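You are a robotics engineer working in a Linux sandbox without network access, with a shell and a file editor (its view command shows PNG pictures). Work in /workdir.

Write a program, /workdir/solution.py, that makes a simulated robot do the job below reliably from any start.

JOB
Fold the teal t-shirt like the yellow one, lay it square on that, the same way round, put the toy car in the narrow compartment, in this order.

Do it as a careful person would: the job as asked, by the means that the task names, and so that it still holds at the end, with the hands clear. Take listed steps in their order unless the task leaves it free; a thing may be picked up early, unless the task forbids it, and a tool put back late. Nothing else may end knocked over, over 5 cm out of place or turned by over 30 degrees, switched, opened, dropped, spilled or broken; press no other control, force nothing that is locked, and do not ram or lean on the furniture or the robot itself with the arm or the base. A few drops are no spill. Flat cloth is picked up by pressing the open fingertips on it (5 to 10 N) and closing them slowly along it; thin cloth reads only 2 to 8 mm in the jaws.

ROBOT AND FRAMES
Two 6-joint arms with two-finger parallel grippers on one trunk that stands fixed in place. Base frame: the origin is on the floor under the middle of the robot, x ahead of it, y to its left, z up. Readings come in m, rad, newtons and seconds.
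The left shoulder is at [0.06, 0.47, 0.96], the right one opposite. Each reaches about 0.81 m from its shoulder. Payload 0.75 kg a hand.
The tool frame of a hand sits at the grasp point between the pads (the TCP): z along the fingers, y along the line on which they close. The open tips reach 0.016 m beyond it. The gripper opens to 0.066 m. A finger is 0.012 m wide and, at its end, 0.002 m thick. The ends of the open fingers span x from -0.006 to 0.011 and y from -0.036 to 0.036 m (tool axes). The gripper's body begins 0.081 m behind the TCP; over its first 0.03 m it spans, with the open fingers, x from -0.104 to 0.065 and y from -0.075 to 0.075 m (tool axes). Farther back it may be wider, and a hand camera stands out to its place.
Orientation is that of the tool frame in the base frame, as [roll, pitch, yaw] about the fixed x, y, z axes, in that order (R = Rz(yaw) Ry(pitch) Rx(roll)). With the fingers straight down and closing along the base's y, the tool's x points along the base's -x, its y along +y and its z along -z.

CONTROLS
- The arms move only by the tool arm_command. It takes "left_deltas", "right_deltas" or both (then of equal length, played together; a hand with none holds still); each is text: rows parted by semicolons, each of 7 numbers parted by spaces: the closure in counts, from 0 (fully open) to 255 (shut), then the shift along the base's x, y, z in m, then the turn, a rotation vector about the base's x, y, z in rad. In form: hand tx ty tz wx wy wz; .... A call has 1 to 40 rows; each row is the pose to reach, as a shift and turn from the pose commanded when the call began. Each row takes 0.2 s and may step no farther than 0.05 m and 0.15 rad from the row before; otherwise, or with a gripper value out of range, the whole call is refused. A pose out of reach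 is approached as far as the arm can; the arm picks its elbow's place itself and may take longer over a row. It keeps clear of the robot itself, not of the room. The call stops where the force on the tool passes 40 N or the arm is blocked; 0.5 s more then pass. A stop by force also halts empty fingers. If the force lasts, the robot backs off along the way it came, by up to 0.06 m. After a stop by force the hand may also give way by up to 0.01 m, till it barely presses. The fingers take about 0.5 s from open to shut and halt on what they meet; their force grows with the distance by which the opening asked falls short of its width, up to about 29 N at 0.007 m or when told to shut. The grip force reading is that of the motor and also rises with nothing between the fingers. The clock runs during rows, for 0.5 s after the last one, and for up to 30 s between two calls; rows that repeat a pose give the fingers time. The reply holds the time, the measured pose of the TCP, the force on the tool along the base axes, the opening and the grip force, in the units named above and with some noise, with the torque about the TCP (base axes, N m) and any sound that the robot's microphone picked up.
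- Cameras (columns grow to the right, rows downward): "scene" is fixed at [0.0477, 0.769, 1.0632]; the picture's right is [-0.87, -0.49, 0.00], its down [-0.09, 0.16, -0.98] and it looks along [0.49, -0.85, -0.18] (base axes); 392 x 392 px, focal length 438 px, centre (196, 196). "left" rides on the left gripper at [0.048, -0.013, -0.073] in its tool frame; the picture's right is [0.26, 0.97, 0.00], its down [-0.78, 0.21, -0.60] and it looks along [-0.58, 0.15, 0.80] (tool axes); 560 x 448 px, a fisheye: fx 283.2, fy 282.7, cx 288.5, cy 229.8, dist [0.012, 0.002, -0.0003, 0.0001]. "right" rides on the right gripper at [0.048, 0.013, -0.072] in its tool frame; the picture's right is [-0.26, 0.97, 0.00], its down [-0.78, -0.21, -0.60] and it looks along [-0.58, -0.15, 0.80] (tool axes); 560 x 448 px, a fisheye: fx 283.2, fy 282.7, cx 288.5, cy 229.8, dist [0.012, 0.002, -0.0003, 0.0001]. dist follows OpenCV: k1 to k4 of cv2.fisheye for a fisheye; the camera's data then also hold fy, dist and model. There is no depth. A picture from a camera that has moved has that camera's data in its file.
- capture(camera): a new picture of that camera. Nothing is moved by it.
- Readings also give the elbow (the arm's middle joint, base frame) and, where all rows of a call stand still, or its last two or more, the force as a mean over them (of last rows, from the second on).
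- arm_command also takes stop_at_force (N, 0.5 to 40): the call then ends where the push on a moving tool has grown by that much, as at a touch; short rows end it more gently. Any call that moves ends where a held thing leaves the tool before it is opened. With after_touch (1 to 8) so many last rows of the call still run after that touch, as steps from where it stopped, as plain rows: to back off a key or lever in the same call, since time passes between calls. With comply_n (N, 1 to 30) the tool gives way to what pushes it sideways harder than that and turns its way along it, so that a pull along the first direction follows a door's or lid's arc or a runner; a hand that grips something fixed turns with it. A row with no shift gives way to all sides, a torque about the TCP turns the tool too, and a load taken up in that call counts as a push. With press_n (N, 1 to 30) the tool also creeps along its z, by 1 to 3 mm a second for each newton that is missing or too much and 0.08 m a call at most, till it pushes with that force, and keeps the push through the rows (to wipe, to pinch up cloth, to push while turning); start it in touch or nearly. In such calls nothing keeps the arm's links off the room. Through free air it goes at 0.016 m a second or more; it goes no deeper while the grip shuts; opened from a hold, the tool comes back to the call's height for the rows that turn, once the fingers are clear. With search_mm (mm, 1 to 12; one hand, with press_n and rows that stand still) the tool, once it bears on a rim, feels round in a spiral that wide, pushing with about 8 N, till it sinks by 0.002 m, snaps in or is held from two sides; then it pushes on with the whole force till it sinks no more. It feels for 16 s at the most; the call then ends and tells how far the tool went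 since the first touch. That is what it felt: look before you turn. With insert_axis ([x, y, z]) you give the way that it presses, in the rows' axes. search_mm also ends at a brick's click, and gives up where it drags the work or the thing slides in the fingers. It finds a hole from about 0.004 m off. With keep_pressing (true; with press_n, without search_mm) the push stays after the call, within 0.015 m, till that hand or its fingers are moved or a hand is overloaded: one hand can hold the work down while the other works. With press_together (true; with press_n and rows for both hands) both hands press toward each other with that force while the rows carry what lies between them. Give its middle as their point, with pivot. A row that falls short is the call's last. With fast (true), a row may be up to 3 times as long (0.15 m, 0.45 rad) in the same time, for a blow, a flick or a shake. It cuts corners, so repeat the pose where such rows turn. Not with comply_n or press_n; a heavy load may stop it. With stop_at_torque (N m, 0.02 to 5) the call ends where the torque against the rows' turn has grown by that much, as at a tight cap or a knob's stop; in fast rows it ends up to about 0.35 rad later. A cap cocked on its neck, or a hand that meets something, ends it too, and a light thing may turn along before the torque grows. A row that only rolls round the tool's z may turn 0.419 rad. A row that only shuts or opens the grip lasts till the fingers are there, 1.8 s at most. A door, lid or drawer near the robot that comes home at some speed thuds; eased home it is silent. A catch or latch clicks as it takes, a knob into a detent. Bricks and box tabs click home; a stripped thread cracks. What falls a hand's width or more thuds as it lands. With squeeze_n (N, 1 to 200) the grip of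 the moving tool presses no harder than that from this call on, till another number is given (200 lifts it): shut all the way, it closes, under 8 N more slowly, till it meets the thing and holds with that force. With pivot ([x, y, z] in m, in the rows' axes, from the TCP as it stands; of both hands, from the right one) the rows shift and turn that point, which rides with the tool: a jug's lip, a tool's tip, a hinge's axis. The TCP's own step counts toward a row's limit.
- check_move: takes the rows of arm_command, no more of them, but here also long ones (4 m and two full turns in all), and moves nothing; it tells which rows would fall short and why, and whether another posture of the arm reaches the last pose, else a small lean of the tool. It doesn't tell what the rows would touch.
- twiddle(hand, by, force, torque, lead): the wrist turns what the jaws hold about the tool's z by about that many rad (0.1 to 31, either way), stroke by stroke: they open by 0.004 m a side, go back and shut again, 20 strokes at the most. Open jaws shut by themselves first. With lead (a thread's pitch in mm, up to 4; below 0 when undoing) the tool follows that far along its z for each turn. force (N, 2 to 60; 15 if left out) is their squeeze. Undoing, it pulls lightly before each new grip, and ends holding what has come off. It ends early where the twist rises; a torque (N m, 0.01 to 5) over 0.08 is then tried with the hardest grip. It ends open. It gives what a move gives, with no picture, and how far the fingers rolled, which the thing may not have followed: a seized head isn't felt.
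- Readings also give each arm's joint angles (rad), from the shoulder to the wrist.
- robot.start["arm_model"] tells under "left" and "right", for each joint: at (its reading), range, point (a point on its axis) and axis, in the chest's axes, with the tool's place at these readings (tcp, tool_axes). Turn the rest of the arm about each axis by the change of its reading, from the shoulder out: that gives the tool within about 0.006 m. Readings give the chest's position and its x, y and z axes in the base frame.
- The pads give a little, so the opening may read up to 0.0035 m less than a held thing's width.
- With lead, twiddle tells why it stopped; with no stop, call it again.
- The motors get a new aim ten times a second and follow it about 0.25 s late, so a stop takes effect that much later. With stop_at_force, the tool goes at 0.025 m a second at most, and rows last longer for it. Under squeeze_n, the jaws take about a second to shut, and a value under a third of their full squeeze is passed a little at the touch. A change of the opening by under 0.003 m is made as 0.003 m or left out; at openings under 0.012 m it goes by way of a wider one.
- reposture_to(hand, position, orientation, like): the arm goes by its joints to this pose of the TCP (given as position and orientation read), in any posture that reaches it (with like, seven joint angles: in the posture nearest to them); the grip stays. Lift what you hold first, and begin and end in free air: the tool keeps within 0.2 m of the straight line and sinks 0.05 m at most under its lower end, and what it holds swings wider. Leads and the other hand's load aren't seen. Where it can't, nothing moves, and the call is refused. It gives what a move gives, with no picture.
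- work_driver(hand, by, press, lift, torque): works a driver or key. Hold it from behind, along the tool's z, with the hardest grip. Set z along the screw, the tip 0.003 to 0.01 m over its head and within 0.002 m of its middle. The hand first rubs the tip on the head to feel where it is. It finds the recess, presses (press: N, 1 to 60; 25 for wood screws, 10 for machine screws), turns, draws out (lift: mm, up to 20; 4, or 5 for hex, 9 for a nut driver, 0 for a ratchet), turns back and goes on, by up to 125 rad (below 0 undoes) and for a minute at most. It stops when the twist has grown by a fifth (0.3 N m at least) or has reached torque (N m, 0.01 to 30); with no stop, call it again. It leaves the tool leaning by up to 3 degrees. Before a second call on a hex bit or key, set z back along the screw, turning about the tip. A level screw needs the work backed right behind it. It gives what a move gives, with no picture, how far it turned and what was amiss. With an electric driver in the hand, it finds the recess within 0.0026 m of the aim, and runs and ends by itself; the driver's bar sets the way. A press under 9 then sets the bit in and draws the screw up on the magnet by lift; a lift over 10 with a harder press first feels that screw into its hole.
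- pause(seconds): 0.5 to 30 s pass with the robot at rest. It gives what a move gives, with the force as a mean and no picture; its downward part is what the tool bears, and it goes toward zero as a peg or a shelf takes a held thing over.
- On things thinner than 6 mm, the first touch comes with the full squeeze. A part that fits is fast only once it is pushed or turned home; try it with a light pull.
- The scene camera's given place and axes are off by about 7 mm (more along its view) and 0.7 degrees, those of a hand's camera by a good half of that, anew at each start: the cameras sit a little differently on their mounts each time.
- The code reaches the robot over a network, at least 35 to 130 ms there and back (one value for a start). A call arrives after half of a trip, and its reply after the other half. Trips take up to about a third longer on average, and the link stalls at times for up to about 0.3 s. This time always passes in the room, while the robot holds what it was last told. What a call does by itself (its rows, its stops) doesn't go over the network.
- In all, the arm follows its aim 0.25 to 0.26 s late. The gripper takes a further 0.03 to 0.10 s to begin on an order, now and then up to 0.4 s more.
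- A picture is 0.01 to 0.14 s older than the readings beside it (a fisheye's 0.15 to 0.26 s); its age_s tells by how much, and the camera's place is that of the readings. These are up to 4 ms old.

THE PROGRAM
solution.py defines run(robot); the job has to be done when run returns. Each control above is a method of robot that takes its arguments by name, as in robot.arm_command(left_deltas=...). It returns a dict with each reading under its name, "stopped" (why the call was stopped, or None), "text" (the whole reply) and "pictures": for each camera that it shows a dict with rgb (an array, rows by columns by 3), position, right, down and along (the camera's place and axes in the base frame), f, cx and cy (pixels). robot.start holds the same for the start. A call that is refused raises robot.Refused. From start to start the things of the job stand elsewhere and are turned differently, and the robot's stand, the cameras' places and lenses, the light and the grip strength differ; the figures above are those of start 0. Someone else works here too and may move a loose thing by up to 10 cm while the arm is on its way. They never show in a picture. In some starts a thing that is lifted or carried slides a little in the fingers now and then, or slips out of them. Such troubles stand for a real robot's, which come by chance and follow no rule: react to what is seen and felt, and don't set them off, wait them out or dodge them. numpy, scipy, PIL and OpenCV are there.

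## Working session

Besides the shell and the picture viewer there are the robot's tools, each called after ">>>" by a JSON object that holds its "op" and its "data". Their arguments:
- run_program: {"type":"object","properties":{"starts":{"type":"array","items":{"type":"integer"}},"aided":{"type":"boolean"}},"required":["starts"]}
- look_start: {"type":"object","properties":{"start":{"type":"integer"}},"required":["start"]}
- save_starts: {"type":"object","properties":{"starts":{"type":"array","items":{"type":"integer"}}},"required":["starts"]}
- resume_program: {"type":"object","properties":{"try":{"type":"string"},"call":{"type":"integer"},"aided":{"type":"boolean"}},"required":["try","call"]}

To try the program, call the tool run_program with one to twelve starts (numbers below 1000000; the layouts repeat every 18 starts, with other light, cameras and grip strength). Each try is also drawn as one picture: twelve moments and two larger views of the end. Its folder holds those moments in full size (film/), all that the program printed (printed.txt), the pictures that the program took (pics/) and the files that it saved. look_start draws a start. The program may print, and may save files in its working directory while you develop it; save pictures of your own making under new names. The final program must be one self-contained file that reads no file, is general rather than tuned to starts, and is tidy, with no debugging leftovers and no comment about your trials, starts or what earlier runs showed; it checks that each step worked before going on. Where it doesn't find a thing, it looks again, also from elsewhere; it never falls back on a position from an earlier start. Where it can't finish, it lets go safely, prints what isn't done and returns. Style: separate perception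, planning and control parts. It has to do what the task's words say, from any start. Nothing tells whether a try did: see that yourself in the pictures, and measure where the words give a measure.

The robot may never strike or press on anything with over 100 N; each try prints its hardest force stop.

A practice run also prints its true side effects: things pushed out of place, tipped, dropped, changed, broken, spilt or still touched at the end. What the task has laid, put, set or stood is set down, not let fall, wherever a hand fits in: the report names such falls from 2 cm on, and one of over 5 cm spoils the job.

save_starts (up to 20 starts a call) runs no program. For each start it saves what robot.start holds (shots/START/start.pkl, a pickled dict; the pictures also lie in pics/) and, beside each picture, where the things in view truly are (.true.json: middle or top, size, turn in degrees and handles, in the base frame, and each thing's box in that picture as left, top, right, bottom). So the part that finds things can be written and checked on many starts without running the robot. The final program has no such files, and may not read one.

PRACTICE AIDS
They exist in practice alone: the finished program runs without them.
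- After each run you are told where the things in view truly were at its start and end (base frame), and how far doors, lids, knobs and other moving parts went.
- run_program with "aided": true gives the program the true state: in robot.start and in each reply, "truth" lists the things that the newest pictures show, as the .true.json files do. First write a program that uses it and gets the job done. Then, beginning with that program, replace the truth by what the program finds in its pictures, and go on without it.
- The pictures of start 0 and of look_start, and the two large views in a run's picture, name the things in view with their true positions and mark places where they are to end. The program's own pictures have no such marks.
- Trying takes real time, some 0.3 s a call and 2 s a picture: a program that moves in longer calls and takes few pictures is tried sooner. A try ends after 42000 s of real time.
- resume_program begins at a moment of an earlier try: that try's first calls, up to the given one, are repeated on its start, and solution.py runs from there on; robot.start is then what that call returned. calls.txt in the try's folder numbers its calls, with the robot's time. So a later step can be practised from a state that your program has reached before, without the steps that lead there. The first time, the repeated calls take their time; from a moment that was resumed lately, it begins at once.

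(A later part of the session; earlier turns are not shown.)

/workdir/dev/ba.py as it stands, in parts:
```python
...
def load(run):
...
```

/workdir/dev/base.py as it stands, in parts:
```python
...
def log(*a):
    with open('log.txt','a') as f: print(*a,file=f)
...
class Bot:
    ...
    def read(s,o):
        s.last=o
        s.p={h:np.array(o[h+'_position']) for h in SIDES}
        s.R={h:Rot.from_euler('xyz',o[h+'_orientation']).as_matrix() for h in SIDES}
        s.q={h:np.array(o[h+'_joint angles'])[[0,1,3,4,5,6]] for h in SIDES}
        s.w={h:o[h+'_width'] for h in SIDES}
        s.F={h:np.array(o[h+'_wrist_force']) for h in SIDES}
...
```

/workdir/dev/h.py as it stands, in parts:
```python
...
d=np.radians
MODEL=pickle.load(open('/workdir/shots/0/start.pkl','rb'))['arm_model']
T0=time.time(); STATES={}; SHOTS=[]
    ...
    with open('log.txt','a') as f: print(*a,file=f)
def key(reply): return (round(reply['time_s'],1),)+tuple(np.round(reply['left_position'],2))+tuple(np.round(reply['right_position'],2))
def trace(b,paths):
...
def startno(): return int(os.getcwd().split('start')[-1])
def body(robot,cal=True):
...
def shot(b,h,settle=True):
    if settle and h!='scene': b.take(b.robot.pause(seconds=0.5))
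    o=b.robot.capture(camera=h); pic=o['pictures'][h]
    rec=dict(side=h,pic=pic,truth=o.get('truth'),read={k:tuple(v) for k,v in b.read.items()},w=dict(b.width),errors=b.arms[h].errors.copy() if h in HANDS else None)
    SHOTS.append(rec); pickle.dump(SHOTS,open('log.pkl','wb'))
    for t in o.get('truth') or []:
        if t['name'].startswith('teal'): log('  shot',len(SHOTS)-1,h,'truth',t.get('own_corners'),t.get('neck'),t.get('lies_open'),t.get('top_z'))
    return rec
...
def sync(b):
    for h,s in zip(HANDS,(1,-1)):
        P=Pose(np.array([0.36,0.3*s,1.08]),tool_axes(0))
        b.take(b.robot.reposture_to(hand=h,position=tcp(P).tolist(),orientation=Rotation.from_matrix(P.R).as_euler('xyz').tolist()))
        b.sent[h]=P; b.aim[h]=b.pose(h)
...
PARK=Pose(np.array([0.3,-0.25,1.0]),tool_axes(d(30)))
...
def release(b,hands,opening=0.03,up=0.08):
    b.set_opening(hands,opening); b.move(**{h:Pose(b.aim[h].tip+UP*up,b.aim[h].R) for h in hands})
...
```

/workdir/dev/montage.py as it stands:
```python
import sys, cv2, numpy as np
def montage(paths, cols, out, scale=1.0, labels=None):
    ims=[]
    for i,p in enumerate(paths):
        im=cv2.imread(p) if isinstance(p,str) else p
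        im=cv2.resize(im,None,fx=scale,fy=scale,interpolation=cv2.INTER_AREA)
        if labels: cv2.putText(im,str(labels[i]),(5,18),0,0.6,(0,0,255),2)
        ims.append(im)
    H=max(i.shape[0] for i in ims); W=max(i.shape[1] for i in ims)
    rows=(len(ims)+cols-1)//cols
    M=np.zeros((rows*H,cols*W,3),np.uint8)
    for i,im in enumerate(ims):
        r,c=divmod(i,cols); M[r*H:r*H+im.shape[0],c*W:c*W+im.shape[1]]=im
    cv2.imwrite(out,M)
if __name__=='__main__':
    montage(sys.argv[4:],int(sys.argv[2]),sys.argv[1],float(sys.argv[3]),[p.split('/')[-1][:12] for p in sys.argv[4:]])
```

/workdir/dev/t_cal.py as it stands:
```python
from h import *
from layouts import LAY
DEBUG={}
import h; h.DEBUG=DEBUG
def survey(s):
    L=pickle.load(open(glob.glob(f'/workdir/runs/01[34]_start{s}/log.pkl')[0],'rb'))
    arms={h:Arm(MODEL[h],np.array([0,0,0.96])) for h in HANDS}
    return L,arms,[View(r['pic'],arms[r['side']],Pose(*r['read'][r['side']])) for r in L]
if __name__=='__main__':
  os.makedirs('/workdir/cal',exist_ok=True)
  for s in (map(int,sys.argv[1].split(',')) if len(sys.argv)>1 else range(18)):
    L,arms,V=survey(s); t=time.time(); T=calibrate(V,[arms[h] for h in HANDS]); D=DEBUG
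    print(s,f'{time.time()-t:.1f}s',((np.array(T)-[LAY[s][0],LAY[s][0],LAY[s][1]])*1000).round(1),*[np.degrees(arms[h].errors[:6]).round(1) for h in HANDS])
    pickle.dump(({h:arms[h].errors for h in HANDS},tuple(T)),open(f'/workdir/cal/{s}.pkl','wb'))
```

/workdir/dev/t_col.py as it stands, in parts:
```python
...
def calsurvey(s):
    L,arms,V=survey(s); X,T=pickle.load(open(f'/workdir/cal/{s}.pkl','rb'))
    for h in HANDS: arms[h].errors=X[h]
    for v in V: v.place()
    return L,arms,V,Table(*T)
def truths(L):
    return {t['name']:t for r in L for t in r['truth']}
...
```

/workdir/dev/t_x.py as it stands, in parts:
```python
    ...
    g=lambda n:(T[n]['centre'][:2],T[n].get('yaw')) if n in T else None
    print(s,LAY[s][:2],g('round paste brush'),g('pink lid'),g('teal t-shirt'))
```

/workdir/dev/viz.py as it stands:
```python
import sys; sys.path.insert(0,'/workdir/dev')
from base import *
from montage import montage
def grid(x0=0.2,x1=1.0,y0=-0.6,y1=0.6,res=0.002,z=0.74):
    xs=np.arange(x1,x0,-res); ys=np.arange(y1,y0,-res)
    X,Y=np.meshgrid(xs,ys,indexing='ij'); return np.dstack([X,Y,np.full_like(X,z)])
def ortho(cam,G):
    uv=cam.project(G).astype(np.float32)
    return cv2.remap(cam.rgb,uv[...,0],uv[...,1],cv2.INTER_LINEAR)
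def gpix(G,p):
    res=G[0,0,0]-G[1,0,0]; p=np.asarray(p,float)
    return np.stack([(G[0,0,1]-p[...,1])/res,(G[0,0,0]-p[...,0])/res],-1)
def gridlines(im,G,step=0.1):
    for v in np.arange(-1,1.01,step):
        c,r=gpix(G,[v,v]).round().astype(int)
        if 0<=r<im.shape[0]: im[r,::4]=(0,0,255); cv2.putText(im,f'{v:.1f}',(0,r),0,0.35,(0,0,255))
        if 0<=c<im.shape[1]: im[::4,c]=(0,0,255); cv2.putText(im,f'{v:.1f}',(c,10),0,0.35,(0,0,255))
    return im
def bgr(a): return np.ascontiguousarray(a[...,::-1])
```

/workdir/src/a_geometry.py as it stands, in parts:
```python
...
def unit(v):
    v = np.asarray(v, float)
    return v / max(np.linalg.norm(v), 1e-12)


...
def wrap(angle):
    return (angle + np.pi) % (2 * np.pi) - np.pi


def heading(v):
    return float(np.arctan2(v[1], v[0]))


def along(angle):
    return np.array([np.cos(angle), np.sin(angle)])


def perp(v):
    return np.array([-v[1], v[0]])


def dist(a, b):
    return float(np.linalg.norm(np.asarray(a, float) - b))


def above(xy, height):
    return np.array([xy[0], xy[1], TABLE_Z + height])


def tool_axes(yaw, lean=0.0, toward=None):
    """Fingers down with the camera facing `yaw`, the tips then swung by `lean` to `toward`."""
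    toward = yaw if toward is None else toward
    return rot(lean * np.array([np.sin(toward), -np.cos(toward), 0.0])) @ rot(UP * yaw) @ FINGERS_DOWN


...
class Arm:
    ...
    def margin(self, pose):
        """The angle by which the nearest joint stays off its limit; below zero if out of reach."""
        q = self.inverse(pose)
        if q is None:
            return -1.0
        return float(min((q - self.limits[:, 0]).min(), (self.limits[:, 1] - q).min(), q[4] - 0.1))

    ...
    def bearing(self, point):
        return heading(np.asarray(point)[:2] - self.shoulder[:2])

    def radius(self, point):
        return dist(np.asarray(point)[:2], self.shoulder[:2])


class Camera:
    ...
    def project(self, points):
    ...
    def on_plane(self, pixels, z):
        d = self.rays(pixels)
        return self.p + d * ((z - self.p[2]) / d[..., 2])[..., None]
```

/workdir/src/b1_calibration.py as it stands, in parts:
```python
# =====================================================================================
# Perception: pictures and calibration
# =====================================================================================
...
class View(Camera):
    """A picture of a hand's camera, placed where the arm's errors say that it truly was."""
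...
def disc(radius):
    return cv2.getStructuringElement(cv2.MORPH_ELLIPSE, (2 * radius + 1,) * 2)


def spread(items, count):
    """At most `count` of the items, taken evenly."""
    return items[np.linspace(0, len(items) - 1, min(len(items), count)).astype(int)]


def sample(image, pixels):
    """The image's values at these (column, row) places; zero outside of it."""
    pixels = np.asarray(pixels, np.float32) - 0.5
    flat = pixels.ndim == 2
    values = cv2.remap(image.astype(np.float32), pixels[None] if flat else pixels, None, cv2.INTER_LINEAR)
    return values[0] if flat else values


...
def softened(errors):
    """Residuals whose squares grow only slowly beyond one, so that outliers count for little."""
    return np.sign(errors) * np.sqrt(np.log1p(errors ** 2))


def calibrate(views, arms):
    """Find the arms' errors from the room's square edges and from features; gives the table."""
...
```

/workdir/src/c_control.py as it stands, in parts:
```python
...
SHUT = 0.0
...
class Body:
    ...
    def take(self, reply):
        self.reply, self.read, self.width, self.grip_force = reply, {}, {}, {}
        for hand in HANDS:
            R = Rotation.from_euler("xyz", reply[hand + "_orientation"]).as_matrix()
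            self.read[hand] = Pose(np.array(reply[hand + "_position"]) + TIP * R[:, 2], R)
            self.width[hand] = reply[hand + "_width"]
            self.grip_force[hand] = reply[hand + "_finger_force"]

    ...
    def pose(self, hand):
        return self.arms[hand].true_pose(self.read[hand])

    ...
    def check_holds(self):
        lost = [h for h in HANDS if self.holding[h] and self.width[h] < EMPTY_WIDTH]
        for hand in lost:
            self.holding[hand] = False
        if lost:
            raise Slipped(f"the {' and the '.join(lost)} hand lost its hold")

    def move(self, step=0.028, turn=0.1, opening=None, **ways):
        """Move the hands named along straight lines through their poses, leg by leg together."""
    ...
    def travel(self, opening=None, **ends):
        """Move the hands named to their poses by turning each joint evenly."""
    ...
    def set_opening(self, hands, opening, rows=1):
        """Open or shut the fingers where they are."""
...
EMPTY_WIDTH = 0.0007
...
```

```bash
cd /workdir; cat > src/b2_things.py <<'E'
# =====================================================================================
# Perception: the things on the table
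# =====================================================================================

class Block(namedtuple("Block", "centre yaw size top")):
    """An upright block; its first size is measured along `yaw`."""

    def local(self, points):
        return (np.asarray(points)[..., :2] - self.centre) @ np.c_[along(self.yaw), perp(along(self.yaw))]

    def distance(self, points):
        """How far points lie outside of its outline, seen from above."""
        beyond = np.abs(self.local(points)) - np.asarray(self.size) / 2
        return np.linalg.norm(np.maximum(beyond, 0), axis=-1) + np.minimum(beyond.max(-1), 0)

    def corners(self):
        signs = np.array([(1, 1), (1, -1), (-1, -1), (-1, 1)]) * self.size / 2
        return self.centre + signs @ np.array([along(self.yaw), perp(along(self.yaw))])

    def facing(self, direction):
        """The same block, with the one of its four yaws that is nearest to the direction."""
        quarters = int(np.round(wrap(direction - self.yaw) / (np.pi / 2)))
        size = np.asarray(self.size)[::-1] if quarters % 2 else self.size
        return self._replace(yaw=wrap(self.yaw + quarters * np.pi / 2), size=size)


COLOURS = {     # bounds on log(red / green) and log(blue / green), the table being grey
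    "teal": (-3.0, -0.3, -0.08, 0.28),
    "pink": (0.15, 0.62, 0.055, 0.4),
    "red": (0.62, 3.0, -0.06, 0.3),
    "yellow": (-0.1, 0.22, -3.0, -0.33),
}


def coloured(view, name):
    red, blue = np.log(view.colour[..., 0] / view.colour[..., 1]), np.log(view.colour[..., 2] / view.colour[..., 1])
    low_red, high_red, low_blue, high_blue = COLOURS[name]
    return (low_red < red) & (red < high_red) & (low_blue < blue) & (blue < high_blue)


class Plan:
    """A map of a level plane, seen from above."""

    def __init__(self, z, low=(0.1, -0.75), high=(1.1, 0.7), cell=0.004):
        self.low, self.cell = np.array(low, float), cell
        x, y = np.meshgrid(np.arange(low[0], high[0], cell), np.arange(low[1], high[1], cell))
        self.points = np.dstack([x, y, np.full_like(x, z)])

    def places(self, pixels):
        return self.low + np.asarray(pixels) * self.cell

    def pixels(self, places):
        return (np.asarray(places)[..., :2] - self.low) / self.cell

    def blend(self, views, image_of):
        """The mean of the views' images on this plane, steep and near views counting most."""
        total, weights = 0.0, 0.0
        for view in views:
            pixels = view.project(self.points)
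            steepness = (view.p[2] - self.points[..., 2]) / np.linalg.norm(self.points - view.p, axis=2)
            weight = (sample(~view.hidden, pixels) > 0.99) * np.maximum(steepness, 0) ** 4
            total, weights = total + weight * sample(image_of(view), pixels), weights + weight
        return total / np.maximum(weights, 1e-6), weights > 0.01

    def patches(self, mask, least_area):
        """The outlines of the mask's patches, the largest first."""
        outlines = cv2.findContours(mask.astype(np.uint8), cv2.RETR_EXTERNAL, cv2.CHAIN_APPROX_NONE)[0]
        return [self.places(outline[:, 0]) for outline in sorted(outlines, key=cv2.contourArea, reverse=True)
                if cv2.contourArea(outline) * self.cell ** 2 > least_area]


def block_around(points, top):
    centre, size, angle = cv2.minAreaRect(np.float32(points))
    return Block(np.array(centre), rad(angle), np.array(size), top)


def coloured_blocks(views, names, top, least_area):
    """Rough blocks around the patches that show these colours at a height."""
    plan = Plan(top)
    share, _ = plan.blend(views, lambda view: sum(coloured(view, name) for name in names))
    mask = cv2.morphologyEx((share > 0.55).astype(np.uint8), cv2.MORPH_CLOSE, disc(3))
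    return [block_around(outline, top) for outline in plan.patches(mask, least_area)]


def outline_rays(view, names, near, bottom):
    """The rays along the outline of the coloured thing that the rough block `near` stands for."""
    mask = sum(coloured(view, name) for name in names).astype(np.uint8)
    mask = cv2.morphologyEx(cv2.morphologyEx(mask, cv2.MORPH_CLOSE, disc(2)), cv2.MORPH_OPEN, disc(1))
    outlines = cv2.findContours(mask, cv2.RETR_EXTERNAL, cv2.CHAIN_APPROX_NONE)[0]
    pixels = np.concatenate([outline[:, 0] for outline in outlines if len(outline) > 30] + [np.zeros((0, 2))]) + 0.5
    rays = view.rays(pixels)
    pixels = pixels[(rays[:, 2] < -0.3) & (np.abs(block_misfit(near, bottom, view.p, rays)) < 0.02)]
    if len(pixels) < 20:
        return np.zeros((0, 3))
    hull = cv2.convexHull(np.float32(view.on_plane(pixels, near.top)[:, :2]))
    depth = np.array([cv2.pointPolygonTest(hull, tuple(p), True) for p in view.on_plane(pixels, near.top)[:, :2]])
    visible = cv2.erode((~view.hidden).astype(np.uint8), disc(3), borderValue=0)
    return view.rays(spread(pixels[(depth < 0.003) & (sample(visible, pixels) > 0.5)], 80))


def block_misfit(block, bottom, origin, rays):
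    """How far rays pass outside of a block."""
    heights = np.linspace(bottom, block.top, 5)[:, None]
    places = origin + rays * ((heights - origin[2]) / np.minimum(rays[:, 2], -0.01))[..., None]
    return block.distance(places).min(0) * np.abs(rays[:, 2])


def fit_block(views, names, guess, bottom=TABLE_Z):
    """The block whose outline fits the coloured thing's in all the views."""
    outlines = [(view.p, outline_rays(view, names, guess, bottom)) for view in views]
    if sum(len(rays) for _, rays in outlines) < 30:
        return guess
    x = start = np.r_[guess.centre, guess.yaw, guess.size, guess.top]
    leeway = np.array([0.02, 0.02, 0.3, 0.02, 0.02, 0.002])

    def residuals(x, scale):
        block = Block(x[:2], x[2], x[3:5], x[5])
        misfits = np.concatenate([block_misfit(block, bottom, *outline) for outline in outlines])
        return np.r_[0.3 * softened(misfits / scale), (x - start) / leeway]

    for scale in (0.006, 0.002):
        x = least_squares(residuals, x, args=(scale,), x_scale=leeway, max_nfev=20).x
    return Block(x[:2], x[2], x[3:5], x[5])


def star_centre(views, near, height):
    """The middle of the white print on a shirt within the block `near`, or None."""
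    plan = Plan(height, near.centre - 0.2, near.centre + 0.2, 0.002)
    white, _ = plan.blend(views, lambda view: (np.abs(np.log(view.colour / view.colour[..., 1:2])).max(2) < 0.2)
                          & (view.colour[..., 1] > 0.6))
    stars = plan.patches((white > 0.5) & (near.distance(plan.points) < -0.012), 0.0004)
    return stars[0].mean(0) if stars else None


BOX_HEIGHT, PILE_HEIGHT, CAR_HEIGHT, LID_HEIGHT = 0.068, 0.042, 0.03, 0.05
CAR_SIZE = (0.074, 0.041)


def find_pile(views):
    """The yellow shirt, its yaw pointing to its collar."""
    top = TABLE_Z + PILE_HEIGHT
    blocks = coloured_blocks(views, ["yellow"], top, 0.015)
    if not blocks:
        return None
    steep = sorted(views, key=lambda view: unit(np.append(blocks[0].centre, top) - view.p)[2])
    pile = fit_block(steep[:3], ["yellow"], blocks[0], top - 0.012)
    star = star_centre(views, pile, top)
    return None if star is None else pile.facing(heading(pile.centre - star))


def find_box(views, pile):
    """The box that the pile lies in, its yaw pointing from its narrow compartment to the pile."""
    blocks = coloured_blocks(views, ["pink", "yellow"], TABLE_Z + BOX_HEIGHT, 0.03)
    blocks = [block for block in blocks if block.distance(pile.centre) < 0]
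    if not blocks:
        return None
    box = fit_block(views, ["pink", "yellow"], fit_block(views, ["pink", "yellow"], blocks[0]))
    lengthwise = along(box.yaw + np.argmax(box.size) * np.pi / 2)
    return box.facing(heading(lengthwise * np.sign(lengthwise @ (pile.centre - box.centre))))


def find_compartment(views, box):
    """The narrow compartment: it lies between the box's end and the bright top of the divider."""
    plan = Plan(box.top, box.centre - 0.2, box.centre + 0.2, 0.002)
    brightness, seen = plan.blend(views, lambda view: view.colour[..., 2] * coloured(view, "pink"))
    local = box.local(plan.points)
    inside = seen & (np.abs(local[..., 1]) < 0.4 * box.size[1])
    widths = np.arange(0.03, 0.4 * box.size[0], 0.002)
    profile = np.array([brightness[inside & (np.abs(local[..., 0] + box.size[0] / 2 - width) < 0.0015)].sum()
                        for width in widths])
    width = widths[np.argmax(profile - ndimage.grey_opening(profile, 7))]
    return Block(box.centre - along(box.yaw) * (box.size[0] - width) / 2, box.yaw,
                 np.array([width, box.size[1]]) - 0.006, box.top)


def find_car(views):
    """The red thing that has the toy car's size, its yaw pointing along it."""
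    cars = []
    for block in coloured_blocks(views, ["red"], TABLE_Z + CAR_HEIGHT, 0.0012):
        block = fit_block(views, ["red"], block, TABLE_Z + 0.008)
        cars.append(block.facing(block.yaw + np.argmax(block.size) * np.pi / 2))
    cars = [car for car in cars if dist(car.size, CAR_SIZE) < 0.025]
    return min(cars, key=lambda car: dist(car.size, CAR_SIZE), default=None)


def find_lid(views, box):
    blocks = coloured_blocks(views, ["pink"], TABLE_Z + LID_HEIGHT, 0.03)
    blocks = [block for block in blocks if box.distance(block.centre) > 0]
    return fit_block(views, ["pink"], blocks[0]) if blocks else None
E
cd dev; cat > t_th.py <<'E'
from t_col import *
for s in map(int,sys.argv[1].split(',')):
    L,arms,V,T=calsurvey(s); tr=truths(L); t=time.time()
    pile=find_pile(V); box=find_box(V,pile); comp=find_compartment(V,box); car=find_car(V); lid=find_lid(V,box)
    def e(b,n,off=0,per=360):
        if b is None: return 'NONE'
        t=tr.get(n) or dict(centre=[0.865+LAY[s][0],0.29+LAY[s][1]],yaw=2); c=t.get('centre') or t.get('top')
        return f"{((b.centre-c[:2])*1000).round(0)} {(np.degrees(b.yaw)-t['yaw']-off+per/2)%per-per/2:.1f} {(b.size*1000).round(0)} {b.top*1000:.0f}"
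    print(s,f'{time.time()-t:.0f}s','P',e(pile,'folded yellow t-shirt',90),'| B',e(box,'pink gift box',90),'| N',e(comp,'narrow compartment',90),'| C',e(car,'toy car',0,180),'| L',e(lid,'pink lid',0,90))
E
export OMP_NUM_THREADS=1; (python3 t_th.py 0,1,2,3,4,5,6,7,8 > /tmp/a.txt 2>&1 & python3 t_th.py 9,10,11,12,13,14,15,16,17 > /tmp/b.txt 2>&1; wait); cat /tmp/a.txt /tmp/b.txt
```

```text
0 1s P [-9.  0.] 0.4 [174. 162.] 782 | B [ 1. -0.] -0.3 [311. 214.] 806 | N [-1. -0.] -0.3 [ 58. 208.] 806 | C [-0.  1.] -0.9 [69. 21.] 772 | L NONE
1 1s P [-9. -3.] 1.7 [175. 161.] 782 | B [-1. -2.] 0.4 [306. 210.] 807 | N [-1. -3.] 0.4 [ 56. 204.] 807 | C [-0. -1.] -0.3 [66. 20.] 771 | L NONE
2 1s P [-6. -4.] -1.4 [177. 161.] 782 | B [-1. -3.] -0.1 [311. 216.] 806 | N [-2. -2.] -0.1 [ 58. 210.] 806 | C [-1. -3.] 0.3 [67. 23.] 770 | L [-14.  -3.] 0.1 [195. 305.] 784
3 1s P [-5. -3.] -1.0 [177. 163.] 782 | B [ 2. -1.] -0.3 [310. 216.] 804 | N [ 2. -1.] -0.3 [ 60. 210.] 804 | C [ 1. -0.] 1.9 [68. 21.] 770 | L [-11.   1.] 0.0 [199. 309.] 783
4 1s P [-7. -1.] 0.2 [174. 161.] 782 | B [ 1. -0.] 0.1 [309. 214.] 804 | N [-0. -0.] 0.1 [ 56. 208.] 804 | C [-1.  1.] -0.1 [66. 20.] 771 | L NONE
5 1s P [-1. -0.] -1.7 [181. 160.] 782 | B [3. 4.] 0.8 [311. 211.] 806 | N [-11.   7.] 0.8 [ 32. 205.] 806 | C [ 0. -0.] -0.4 [66. 24.] 770 | L NONE
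6 1s P [-8.  3.] -0.1 [179. 162.] 782 | B [-3.  2.] 0.5 [311. 214.] 808 | N [-4.  2.] 0.5 [ 58. 208.] 808 | C [-4.  2.] -0.9 [69. 23.] 770 | L [-19.   1.] 0.6 [195. 306.] 785
7 1s P [-12.   0.] 0.2 [174. 161.] 782 | B [-4. -2.] -0.4 [307. 215.] 804 | N [-4. -2.] -0.4 [ 58. 209.] 804 | C [-6. -1.] -0.2 [66. 21.] 769 | L [-18.   3.] -0.2 [193. 304.] 785
8 1s P [-6. -1.] -1.7 [179. 161.] 782 | B [ 0. -0.] -0.0 [307. 214.] 805 | N [-0. -0.] -0.0 [ 56. 208.] 805 | C [-0. -2.] 0.1 [66. 21.] 770 | L NONE
9 1s P [-6. -4.] 0.8 [176. 162.] 782 | B [-1. -2.] 0.2 [309. 214.] 804 | N [-1. -2.] 0.2 [ 60. 208.] 804 | C [-0. -2.] -0.4 [67. 22.] 770 | L [-16.  -2.] 0.0 [193. 316.] 784
10 1s P [-8. -7.] -1.5 [175. 160.] 782 | B [ 1. -3.] -0.0 [310. 216.] 804 | N [-0. -3.] -0.0 [ 60. 210.] 804 | C [-0. -2.] -0.3 [67. 22.] 770 | L [-18.  -4.] 0.3 [190. 305.] 784
11 1s P [-9.  2.] -0.6 [175. 157.] 782 | B [-2. -0.] 0.6 [305. 210.] 809 | N [-1. -0.] 0.6 [ 56. 204.] 809 | C [-1.  1.] -0.5 [66. 22.] 771 | L NONE
12 1s P [-10.  -5.] -1.2 [177. 161.] 782 | B [-2. -2.] 0.6 [310. 213.] 807 | N [-5. -2.] 0.6 [ 56. 207.] 807 | C [-4. -3.] -0.6 [66. 23.] 772 | L NONE
13 1s P [-7.  2.] 0.2 [178. 159.] 782 | B [-2.  0.] 0.3 [305. 209.] 814 | N [-6.  2.] 0.3 [ 46. 203.] 814 | C [-2. -0.] 0.4 [67. 23.] 770 | L [-14.   2.] 0.3 [193. 310.] 785
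14 1s P [-11.  -3.] -1.0 [177. 161.] 782 | B [-7. -5.] -0.2 [300. 207.] 811 | N [-6. -6.] -0.2 [ 54. 201.] 811 | C [-5. -3.] -1.1 [66. 22.] 770 | L NONE
15 1s P [-7. -1.] -1.9 [175. 160.] 782 | B [1. 0.] -0.5 [311. 215.] 803 | N [0. 1.] -0.5 [ 58. 209.] 803 | C [-0.  1.] 1.4 [67. 23.] 770 | L [-12.  -0.] -0.0 [199. 310.] 783
16 1s P [-8.  0.] 1.1 [179. 155.] 782 | B [-3.  1.] -0.0 [309. 210.] 808 | N [-4.  1.] -0.0 [ 58. 204.] 808 | C [-3.  1.] 2.0 [69. 22.] 770 | L [-15.  -6.] -0.1 [196. 306.] 786
17 1s P [-5. -4.] -0.1 [176. 162.] 782 | B [ 2. -4.] -0.4 [310. 214.] 805 | N [ 2. -4.] -0.4 [ 60. 208.] 805 | C [ 2. -4.] -1.3 [68. 23.] 770 | L [-12.  -1.] 0.0 [194. 316.] 785
```

```bash
cd /workdir/dev; cat > t_y.py <<'E'
from t_col import *
from viz import *
ims=[]
for s,i in ((3,15),(3,13),(16,1),(5,15),(12,15),(0,15)):
    L,arms,V,T=calsurvey(s); tr=truths(L); t=tr['folded yellow t-shirt']; c=t['centre']
    G=grid(c[0]-0.18,c[0]+0.14,c[1]-0.14,c[1]+0.14,0.0007,0.778); v=V[i]
    im=bgr(cv2.remap(v.rgb,(v.project(G)-0.5).astype(np.float32),None,cv2.INTER_CUBIC))
    b=Block(np.array(c[:2]),d(t['yaw']),np.array(t['size'][:2]),0); cv2.polylines(im,[gpix(G,b.corners()).round().astype(np.int32)],True,(0,0,255),1)
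    ims.append(im)
montage(ims,3,'t.png')
E
python3 t_y.py
```

```text
(no output)
```

View /workdir/dev/t.png

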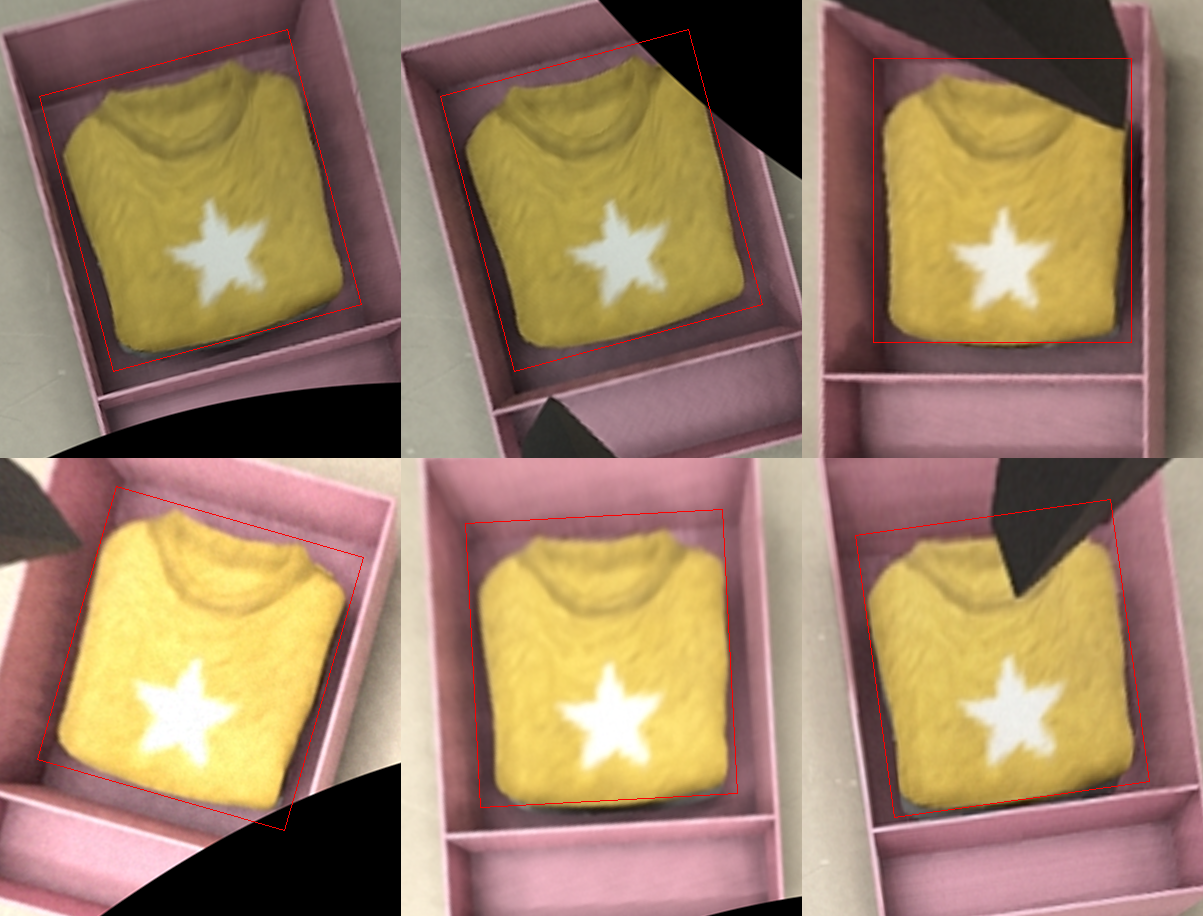

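```bash
cd /workdir/dev; cat > t_y.py <<'E'
from t_col import *
from viz import *
ims=[]
for s,i in ((3,4),(0,4),(16,4),(5,4),(12,4),(17,0),(6,0),(10,4)):
    L,arms,V,T=calsurvey(s); tr=truths(L); t=tr['teal t-shirt']; c=t['centre']
    G=grid(c[0]-0.16,c[0]+0.16,c[1]-0.14,c[1]+0.14,0.0007,0.744); v=V[i]
    im=gridlines(bgr(cv2.remap(v.rgb,(v.project(G)-0.5).astype(np.float32),None,cv2.INTER_CUBIC)),G)
    for k,p in enumerate(t['own_corners']+[t['neck']]):
        u=gpix(G,p).astype(int); cv2.circle(im,tuple(u),2,(0,0,255),-1); cv2.putText(im,str(k),tuple(u+5),0,0.5,(0,0,255),1)
    ims.append(im)
montage(ims,4,'t.png')
a=arms['left']; print(a.limits,a.lengths,a.shoulder)
for s in range(18):
    L=pickle.load(open(glob.glob(f'/workdir/runs/01[34]_start{s}/log.pkl')[0],'rb')); t=truths(L)['teal t-shirt']; c=np.array(t['own_corners'])[:,:2]
    print(s,round(np.degrees(heading(c[3]-c[2]))),c[3],c[3]-[0.335+LAY[s][0],0.47+LAY[s][1]],L[0]['pic']['position'],np.round(pickle.load(open(f'/workdir/shots/{s}/start.pkl','rb'))['pictures']['scene']['position'],2))
E
python3 t_y.py
```

```text
[[-3.0543  3.0543]
 [-1.8151  1.2217]
 [ 0.296   3.1067]
 [-3.0543  3.0543]
 [-1.8326  2.1991]
 [-3.0543  3.0543]] (np.float64(0.3058504536534154), 0.300020682620382, 0.1998225212532361) [0.06 0.47 0.96]
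0 146 [0.464 0.392] [ 0.129 -0.078] [0.313  0.2864 1.2121] [0.05 0.77 1.06]
1 141 [0.415 0.337] [ 0.08  -0.133] [0.3118 0.2875 1.2133] [ 0.83 -0.89  1.08]
2 131 [0.381 0.463] [ 0.096 -0.057] [0.3124 0.2866 1.2118] [0.7  0.82 1.09]
3 140 [0.414 0.402] [ 0.179 -0.068] [0.3135 0.286  1.2107] [ 0.6  -0.89  1.1 ]
4 114 [0.431 0.441] [ 0.096 -0.029] [0.312  0.286  1.2095] [0.46 0.84 1.22]
5 154 [0.358 0.444] [ 0.123 -0.126] [0.3107 0.2864 1.2126] [ 0.37 -0.77  1.09]
6 139 [0.327 0.23 ] [ 0.092 -0.14 ] [0.3147 0.2868 1.2145] [ 0.26 -1.3   1.14]
7 118 [0.403 0.331] [ 0.118 -0.089] [0.3172 0.288  1.2076] [0.5  0.79 1.18]
8 138 [0.48  0.388] [ 0.145 -0.082] [0.3136 0.2864 1.2128] [0.31 0.8  1.25]
9 134 [0.456 0.332] [ 0.171 -0.088] [0.315  0.2908 1.2111] [-0.32  0.91  1.4 ]
10 119 [0.517 0.539] [ 0.182 -0.031] [0.3128 0.2862 1.2111] [ 0.65 -0.8   1.19]
11 128 [0.482 0.381] [ 0.097 -0.039] [0.3128 0.2862 1.2121] [ 0.32 -1.18  1.42]
12 107 [0.397 0.382] [ 0.162 -0.088] [0.3134 0.2867 1.2124] [0.2  0.81 1.21]
13 127 [0.437 0.448] [ 0.102 -0.022] [0.314  0.2856 1.2125] [0.14 0.84 1.06]
14 119 [0.391 0.365] [ 0.156 -0.105] [0.3135 0.2867 1.2105] [ 0.23 -0.86  1.26]
15 149 [0.299 0.34 ] [ 0.064 -0.13 ] [0.3118 0.2846 1.2116] [ 0.48 -0.8   1.25]
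16 119 [0.391 0.453] [ 0.156 -0.117] [0.3122 0.2847 1.2098] [ 0.73 -0.73  1.08]
17 138 [0.387 0.228] [ 0.102 -0.092] [0.3135 0.2867 1.2141] [ 0.2  -0.97  1.11]
```

View /workdir/dev/t.png

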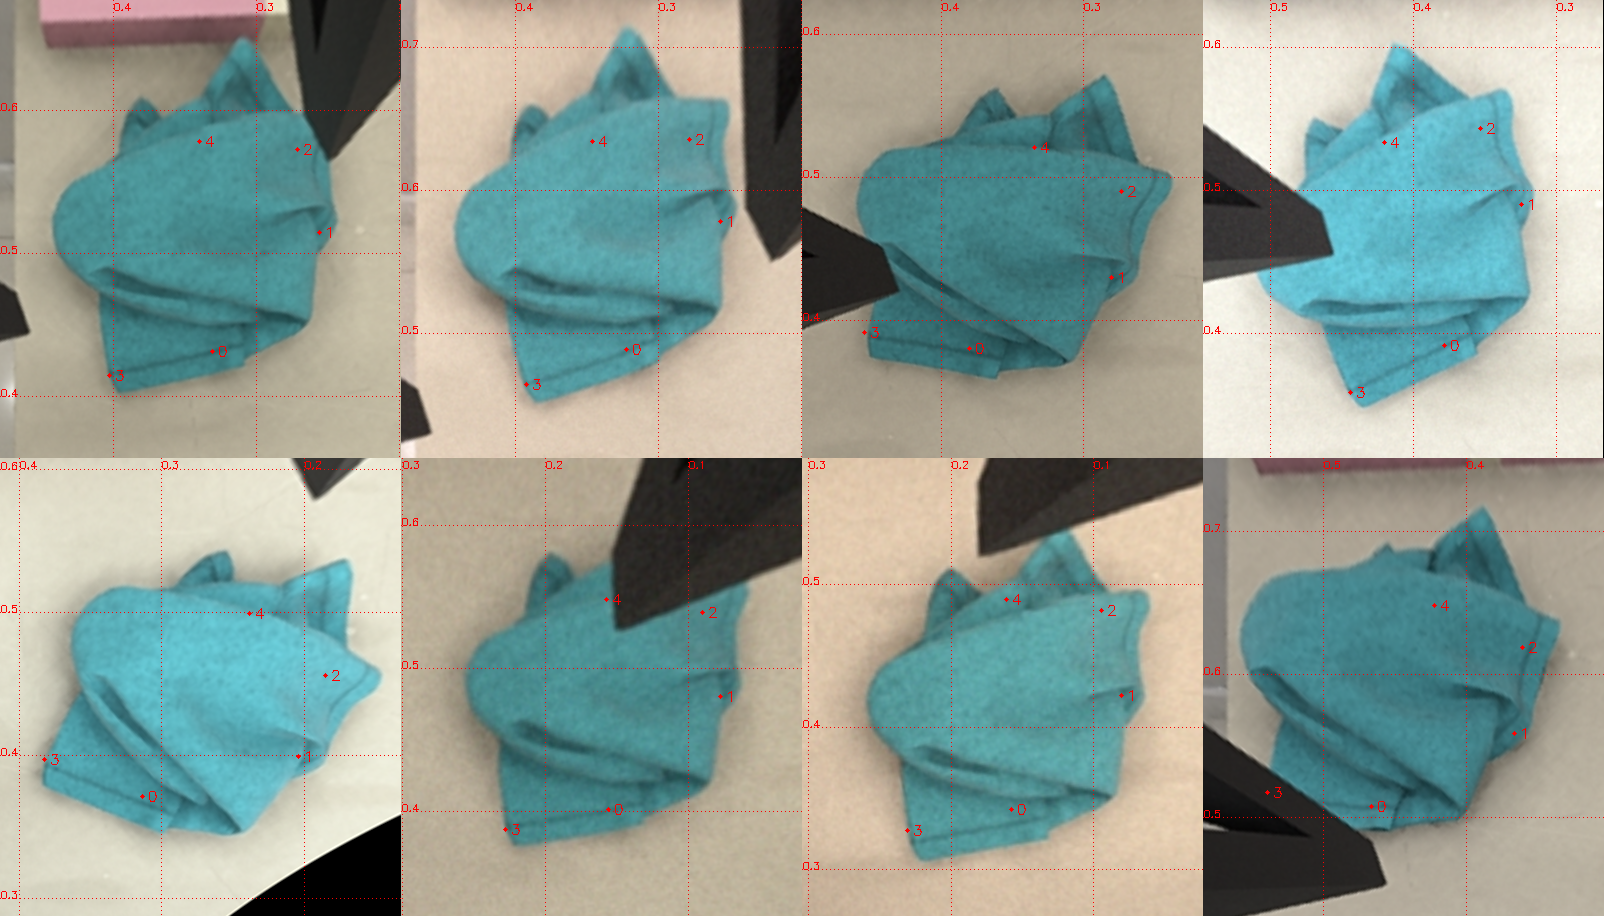

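```bash
cd /workdir; cat > src/b3_shirt.py <<'E'
# =====================================================================================
# Perception: the teal shirt
# =====================================================================================

def shirt_outline(views, height=0.004):
    """The outline of the shirt on the table, counter-clockwise, with a point every 2 mm."""
    plan = Plan(TABLE_Z + height, (0.1, -0.35), (0.95, 0.7), 0.002)
    share, _ = plan.blend(views, lambda view: coloured(view, "teal"))
    outlines = plan.patches(cv2.morphologyEx((share > 0.7).astype(np.uint8), cv2.MORPH_CLOSE, disc(2)), 0.008)
    if not outlines:
        return None
    outline = outlines[0] if cv2.contourArea(np.float32(outlines[0]), True) > 0 else outlines[0][::-1]
    outline = ndimage.gaussian_filter1d(outline, 1.0, axis=0, mode="wrap")
    run = np.r_[0, np.cumsum(np.linalg.norm(np.roll(outline, -1, 0) - outline, axis=1))]
    return np.c_[tuple(np.interp(np.arange(0, run[-1], 0.002), run[:-1], line, period=run[-1]) for line in outline.T)]


Corner = namedtuple("Corner", "place inward sharpness")


def outline_corners(outline, side=0.03):
    """The outline's jutting corners; `sharpness` is the angle by which the outline turns there."""
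    steps = int(side / 0.002)
    before, after = outline - np.roll(outline, steps, 0), np.roll(outline, -steps, 0) - outline
    turn = wrap(np.arctan2(after[:, 1], after[:, 0]) - np.arctan2(before[:, 1], before[:, 0]))
    peaks = (turn == ndimage.maximum_filter1d(turn, 2 * steps, mode="wrap")) & (turn > rad(30))
    return [Corner(outline[i], unit(unit(after[i]) - unit(before[i])), turn[i]) for i in np.nonzero(peaks)[0]]


def hanging_end(views, holder):
    """A point of the hanging shirt just above its lowest one, from views of different sides."""
    offsets = np.arange(-0.15, 0.151, 0.005)
    heights = np.arange(TABLE_Z + 0.03, holder[2] - 0.1, 0.005)
    space = np.stack(np.meshgrid(holder[0] + offsets, holder[1] + offsets, heights, indexing="ij"), -1)
    possible, witnesses = np.ones(space.shape[:3], bool), np.zeros(space.shape[:3])
    for view in views:
        pixels = view.project(space.reshape(-1, len(heights), 3))
        teal = sample(cv2.dilate(coloured(view, "teal").astype(np.uint8), disc(2)), pixels).reshape(possible.shape) > 0.5
        possible &= teal | (sample(~view.hidden, pixels).reshape(possible.shape) < 0.5)
        witnesses += teal
    labels, count = ndimage.label(possible & (witnesses >= 2))
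    if not count:
        return None
    cloth = space[labels == 1 + np.argmax(np.bincount(labels.ravel())[1:])]
    bottom = cloth[:, 2].min()
    return np.append(cloth[cloth[:, 2] < bottom + 0.018, :2].mean(0), bottom + 0.018)
E
cat > src/c_planning.py <<'E'
# =====================================================================================
# Planning
# =====================================================================================

HAND_HULL = np.array([(x, y, -0.097) for x, y in (
    (0.065, 0.0), (0.065, 0.04), (0.065, -0.04), (0.035, 0.075), (0.035, -0.075),
    (-0.04, 0.075), (-0.04, -0.075), (-0.104, 0.03), (-0.104, -0.03))] + [(0.01, 0.0, -0.05)])
GOOD_MARGIN = 0.15


def clearance(pose, obstacles):
    """How far the gripper's body stays off the table and off these blocks."""
    points = pose.tip + HAND_HULL @ pose.R.T
    gaps = [np.maximum(points[:, 2] - block.top, block.distance(points)).min() for block in obstacles]
    return min(gaps + [points[:, 2].min() - TABLE_Z])


def reaching(arm, tip, yaw, toward=None, least=0.0):
    """The pose at `tip` that leans least, toward the arm's bearing unless told otherwise."""
    tip = np.asarray(tip, float)
    toward = arm.bearing(tip) if toward is None else toward
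    most = 50 + 400 * np.clip(tip[2] - TABLE_Z - 0.04, 0, 0.15)
    poses = [Pose(tip, tool_axes(yaw, lean, toward)) for lean in np.arange(least, rad(most), rad(2))]
    return max(poses, key=lambda pose: min(arm.margin(pose), GOOD_MARGIN))


def pinching(arm, place, yaw, height=0.0):
    """The pose for a pinch: it leans only so that both fingertips stay level."""
    toward = yaw if np.cos(yaw - arm.bearing(place)) > 0 else yaw + np.pi
    return Pose(above(place, height), reaching(arm, above(place, height - 0.012), yaw, toward).R)


def viewing(arm, target, height, yaw):
    """A pose whose camera sees the target from that height, clear of the fingers."""
    wanted = np.asarray(target)[:2] - along(yaw) * (0.25 * height - 0.048)
    tip = above(arm.shoulder[:2] + unit(wanted - arm.shoulder[:2]) * np.clip(arm.radius(wanted), 0.25, 0.56),
                height - 0.089)
    return reaching(arm, tip, yaw, least=np.arctan2(max(arm.radius(wanted) - 0.56, 0), height))
E
git mv 2>/dev/null; mv src/c_control.py src/d_control.py
cat >> dev/h.py <<'E'
DEBUG={}
def view(b,h,settle=True):
    r=shot(b,h,settle); v=View(r['pic'],b.arms[h],b.read[h]); v.truth=r['truth']; return v
def view_of(r):
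    a=Arm(MODEL[r['side']],np.array([0,0,0.96])); a.errors=r['errors']; return View(r['pic'],a,Pose(*r['read'][r['side']]))
SURVEY=[((0.36,0.30,1.12),0,0,0),((0.44,0.42,1.05),60,0,0),((0.42,0.38,1.0),20,25,-90),((0.40,0.25,1.0),-20,25,90),((0.34,0.2,0.92),-10,0,0),((0.42,0.26,1.10),-80,0,0),((0.56,0.25,1.08),-150,22,-25),((0.52,0.22,1.05),-30,15,-25)]
class W: pass
def setup(robot):
    """body + world; surveys at time 0, else loads the world of an earlier run of this start"""
    s=startno(); f=f'/workdir/cal/{s}.pkl'; g=f'/workdir/cal/w{s}.pkl'; w=W()
    if robot.start['time_s']==0:
        b=body(robot,os.path.exists(g)); sync(b)
        if not os.path.exists(g):
            V=[]
            for p,yaw,lean,to in SURVEY:
                b.travel(**{h:Pose(np.array(p)*[1,k,1],tool_axes(d(yaw*k),d(lean),d(to*k))) for h,k in zip(HANDS,(1,-1))})
                V+=[view(b,'left'),view(b,'right',False)]
            sent=dict(b.sent); T=calibrate(V,[b.arms[h] for h in HANDS])
            for h in HANDS: b.aim[h]=b.pose(h)
            pile=find_pile(V); box=find_box(V,pile)
            X=dict(table=T,pile=pile,box=box,comp=find_compartment(V,box),car=find_car(V),lid=find_lid(V,box))
            pickle.dump(({h:b.arms[h].errors for h in HANDS},tuple(T)),open(f,'wb')); pickle.dump({k:v and tuple(v) for k,v in X.items()},open(g,'wb'))
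            os.rename('log.pkl','survey.pkl'); SHOTS.clear()
    else: b=body(robot)
    for k,v in pickle.load(open(g,'rb')).items(): setattr(w,k,v and (Table if k=='table' else Block)(*v))
    c=w.box.corners(); w.x0=w.table.near; w.y0=max(-0.05,c[:,1].max()+0.04 if c[np.argmax(c[:,1]),0]<w.x0+0.38 else -1)
    log('NOTE world',w.table,w.y0)
    return b,w
def runno(): return int(os.path.basename(os.getcwd())[:3])
def see(b,target,yaws=(-25,20),height=0.45,h='left'):
    V=[]
    for y in yaws:
        b.travel(opening=0.066,**{h:viewing(b.arms[h],np.array(target)+perp(along(0))*y*0.002,height,d(y))}); V.append(view(b,h))
    return V
def press_depth(b,h,xy,force): return force*b.arms[h].radius(xy)**2/310
def pinchp(b,opening=0.03,force=7,rows=5,lift=0.02,**P):
    """P: hand -> Pose on the cloth"""
    up=lambda z,e=None:{h:Pose(P[h].tip+UP*(z[h] if isinstance(z,dict) else z)-(e[h] if e else 0),P[h].R) for h in P}
    b.travel(opening=opening,**up(0.075)); b.move(step=0.02,**up(0.025))
    e={h:b.pose(h).tip-b.aim[h].tip for h in P}
    for h in P: e[h][:2]+=along(b.arms[h].bearing(P[h].tip))*0.02*max(b.arms[h].radius(P[h].tip)-0.4,0)
    b.move(step=0.009,**up({h:0.002-press_depth(b,h,P[h].tip,force) for h in P},e))
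    b.set_opening(list(P),SHUT,rows)
    at={h:b.pose(h).tip for h in P}
    if lift: b.move(step=0.015,**up(lift))
    for h in P: b.holding[h]=b.width[h]>EMPTY_WIDTH; log('PINCH',h,P[h].tip,'at',at[h],b.width[h],b.grip_force[h])
    return all(b.holding[h] for h in P)
def wait(b,s): b.take(b.robot.pause(seconds=s)); b.check_holds()
def mark(b,name): log('NOTE MARK',name,'t=',b.reply['time_s'],f'real {time.time()-T0:.0f}')
E
cat > dev/steps.py <<'E'
from h import *
def first_pinch(b,w):
    L=b.arms['left']
    V=see(b,(w.x0+0.2,w.table.left-0.15)); o=shirt_outline(V)
    cs=[c for c in outline_corners(o) if c.sharpness>d(60)]; c=min(cs,key=lambda c:L.radius(c.place))
    log('NOTE corner',c)
    p=c.place+0.012*c.inward; yaw=heading(c.inward)
    yaw=min((yaw,wrap(yaw+np.pi)),key=lambda y:abs(wrap(y-L.bearing(p))))
    return pinchp(b,left=pinching(L,p,yaw))
def hang(b,w,zc=0.93):
    L,R=b.arms['left'],b.arms['right']; xy=np.array([w.x0+0.14,w.y0+0.15])
    top=reaching(L,np.append(xy,zc+0.41),L.bearing(xy),least=d(60))
    mid=reaching(L,np.append((b.aim['left'].tip[:2]+xy)/2,1.0),L.bearing(xy),least=d(20))
    b.move(step=0.04,left=[mid,top]); be=R.bearing(xy); V=[]
    for k,(a,dd) in enumerate(((-40,0.2),(35,0.2),(0,0.17))):
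        y=be+d(a); b.travel(opening=0.066,right=Pose(np.append(xy-along(y)*dd,zc+0.04),tool_axes(y,d(65)))); V.append(view(b,'right'))
    e=hanging_end(V,b.pose('left').tip); log('NOTE end',e,'holder',b.pose('left').tip)
    be=R.bearing(e); G=tool_axes(be,d(80))
    b.move(step=0.02,right=[Pose(e-0.08*G[:,2],G),Pose(e+0.02*G[:,2],G)])
    view(b,'right'); b.set_opening(['right'],SHUT,3)
    span=dist(b.pose('left').tip,e); b.holding['right']=b.width['right']>EMPTY_WIDTH
    log('PINCH air',b.width['right'],'span',span); return span
def both(b,legs,yaws,step=0.028):
    b.move(step=step,**{h:[reaching(b.arms[h],above(l[k][:2],l[k][2]),yaws[k]) for l in legs] for k,h in enumerate(HANDS)})
def diagonal_lay(b,w,span,drop=0.285):
    g=span-0.02; x0,y0=w.x0,w.y0; yaws=(d(-45),d(55))
    leg=lambda x,h:((x,y0+g,h),(x,y0,h))
    both(b,[((x0+0.17,y0+0.33,0.5),(x0+0.17,y0+0.05,0.26)),leg(x0+0.24,drop+0.05),leg(x0+0.29,drop+0.02)],yaws)
    shot(b,'scene')
    both(b,[leg(x0+0.21,drop-0.07),leg(x0+0.05,0.06),leg(x0+0.015,0.012)],yaws)
E
cat > solution.py <<'E'
import sys; sys.path.insert(0,'/workdir/dev')
from steps import *
def run(robot):
    b,w=setup(robot); mark(b,'setup')
    b.travel(right=PARK)
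    if not first_pinch(b,w): return
    mark(b,'pinched')
    span=hang(b,w); mark(b,'regrasped')
    if not b.holding['right']: return
    diagonal_lay(b,w,span); release(b,['left']); mark(b,'laid')
    see(b,(w.x0+0.17,w.y0+0.2)); mark(b,'seen')
E
cd dev; cat > t_y.py <<'E'
from t_col import *
from h import *
for s in range(18):
    L,arms,V,T=calsurvey(s); tr=truths(L); t=tr['teal t-shirt']; o=shirt_outline(V[::2]); A=arms['left']
    cs=[c for c in outline_corners(o) if c.sharpness>d(60)]; c=min(cs,key=lambda c:A.radius(c.place))
    print(s,c.place-t['own_corners'][3][:2],np.degrees(c.sharpness).round(),np.degrees(heading(c.inward)).round(),len(cs),end=' ')
    box=find_box(V,find_pile(V)); c=box.corners(); x0=T.near; y0=max(-0.05,c[:,1].max()+0.04 if c[np.argmax(c[:,1]),0]<x0+0.38 else -1)
    R=arms['right']; xy=np.array([x0+0.14,y0+0.15]); be=R.bearing(xy); zc=0.93
    print(round(y0,3),np.round([A.margin(reaching(A,np.append(xy,zc+0.41),A.bearing(xy),least=d(60)))]+[R.margin(Pose(np.append(xy-along(be+d(a))*dd,zc+0.04),tool_axes(be+d(a),d(65)))) for a,dd in ((-40,0.2),(35,0.2),(0,0.17))]+[R.margin(Pose(np.append(xy+along(be)*0.05,zc),tool_axes(be,d(80)))),R.margin(reaching(R,above((x0+0.29,y0),0.305),d(55)))],2))
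E
python3 t_y.py
```

```text
0 [-0.0091 -0.0058] 78.0 -27.0 4 -0.05 [ 0.26  0.69  0.79 -0.09 -0.09  0.27]
1 [-0.0084 -0.0115] 79.0 -30.0 4 -0.05 [ 0.25  0.69  0.79 -0.09 -0.09  0.25]
2 [-0.0118 -0.0052] 79.0 -42.0 4 -0.05 [ 0.36  0.76  0.85 -0.09 -0.09  0.26]
3 [-0.0088 -0.0074] 80.0 -31.0 4 -0.05 [ 0.56  0.82  0.91 -0.09 -0.09  0.29]
4 [-0.0107 -0.0017] 79.0 -59.0 4 -0.05 [ 0.24  0.69  0.78 -0.09 -0.09  0.24]
5 [-0.0062 -0.0071] 80.0 -19.0 4 0.09 [ 0.92  0.47  0.59 -0.09 -1.    0.18]
6 [-0.0147 -0.0097] 77.0 -32.0 5 -0.05 [ 0.58  0.82  0.91 -0.09 -0.09  0.21]
7 [-0.0163 -0.0056] 80.0 -53.0 4 -0.05 [ 0.37  0.76  0.86 -0.09 -0.09  0.29]
8 [-0.0091 -0.006 ] 80.0 -34.0 4 -0.05 [ 0.25  0.69  0.78 -0.09 -0.09  0.25]
9 [-0.0102 -0.0066] 77.0 -38.0 4 -0.05 [ 0.35  0.76  0.85 -0.09 -0.09  0.25]
10 [-0.0116 -0.0014] 80.0 -55.0 2 -0.05 [ 0.25  0.69  0.79 -0.09 -0.09  0.25]
11 [-0.0116 -0.002 ] 80.0 -44.0 6 -0.05 [ 0.23  0.61  0.71 -0.09 -0.09  0.18]
12 [-0.0159 -0.0004] 79.0 -64.0 4 -0.05 [ 0.58  0.82  0.92 -0.09 -0.09  0.23]
13 [-0.0118 -0.0022] 79.0 -46.0 4 -0.031 [ 0.27  0.65  0.75 -0.09 -0.09  0.21]
14 [-0.015  -0.0038] 82.0 -55.0 4 -0.05 [ 0.59  0.83  0.92 -0.09 -0.09  0.24]
15 [-0.0077 -0.0086] 80.0 -22.0 4 -0.05 [ 0.56  0.82  0.91 -0.09 -0.09  0.29]
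16 [-0.0135 -0.0048] 79.0 -54.0 4 0.042 [ 0.84  0.61  0.72 -0.09 -0.09  0.21]
17 [-0.0081 -0.0078] 80.0 -34.0 4 -0.05 [ 0.34  0.76  0.85 -0.09 -0.09  0.23]
```

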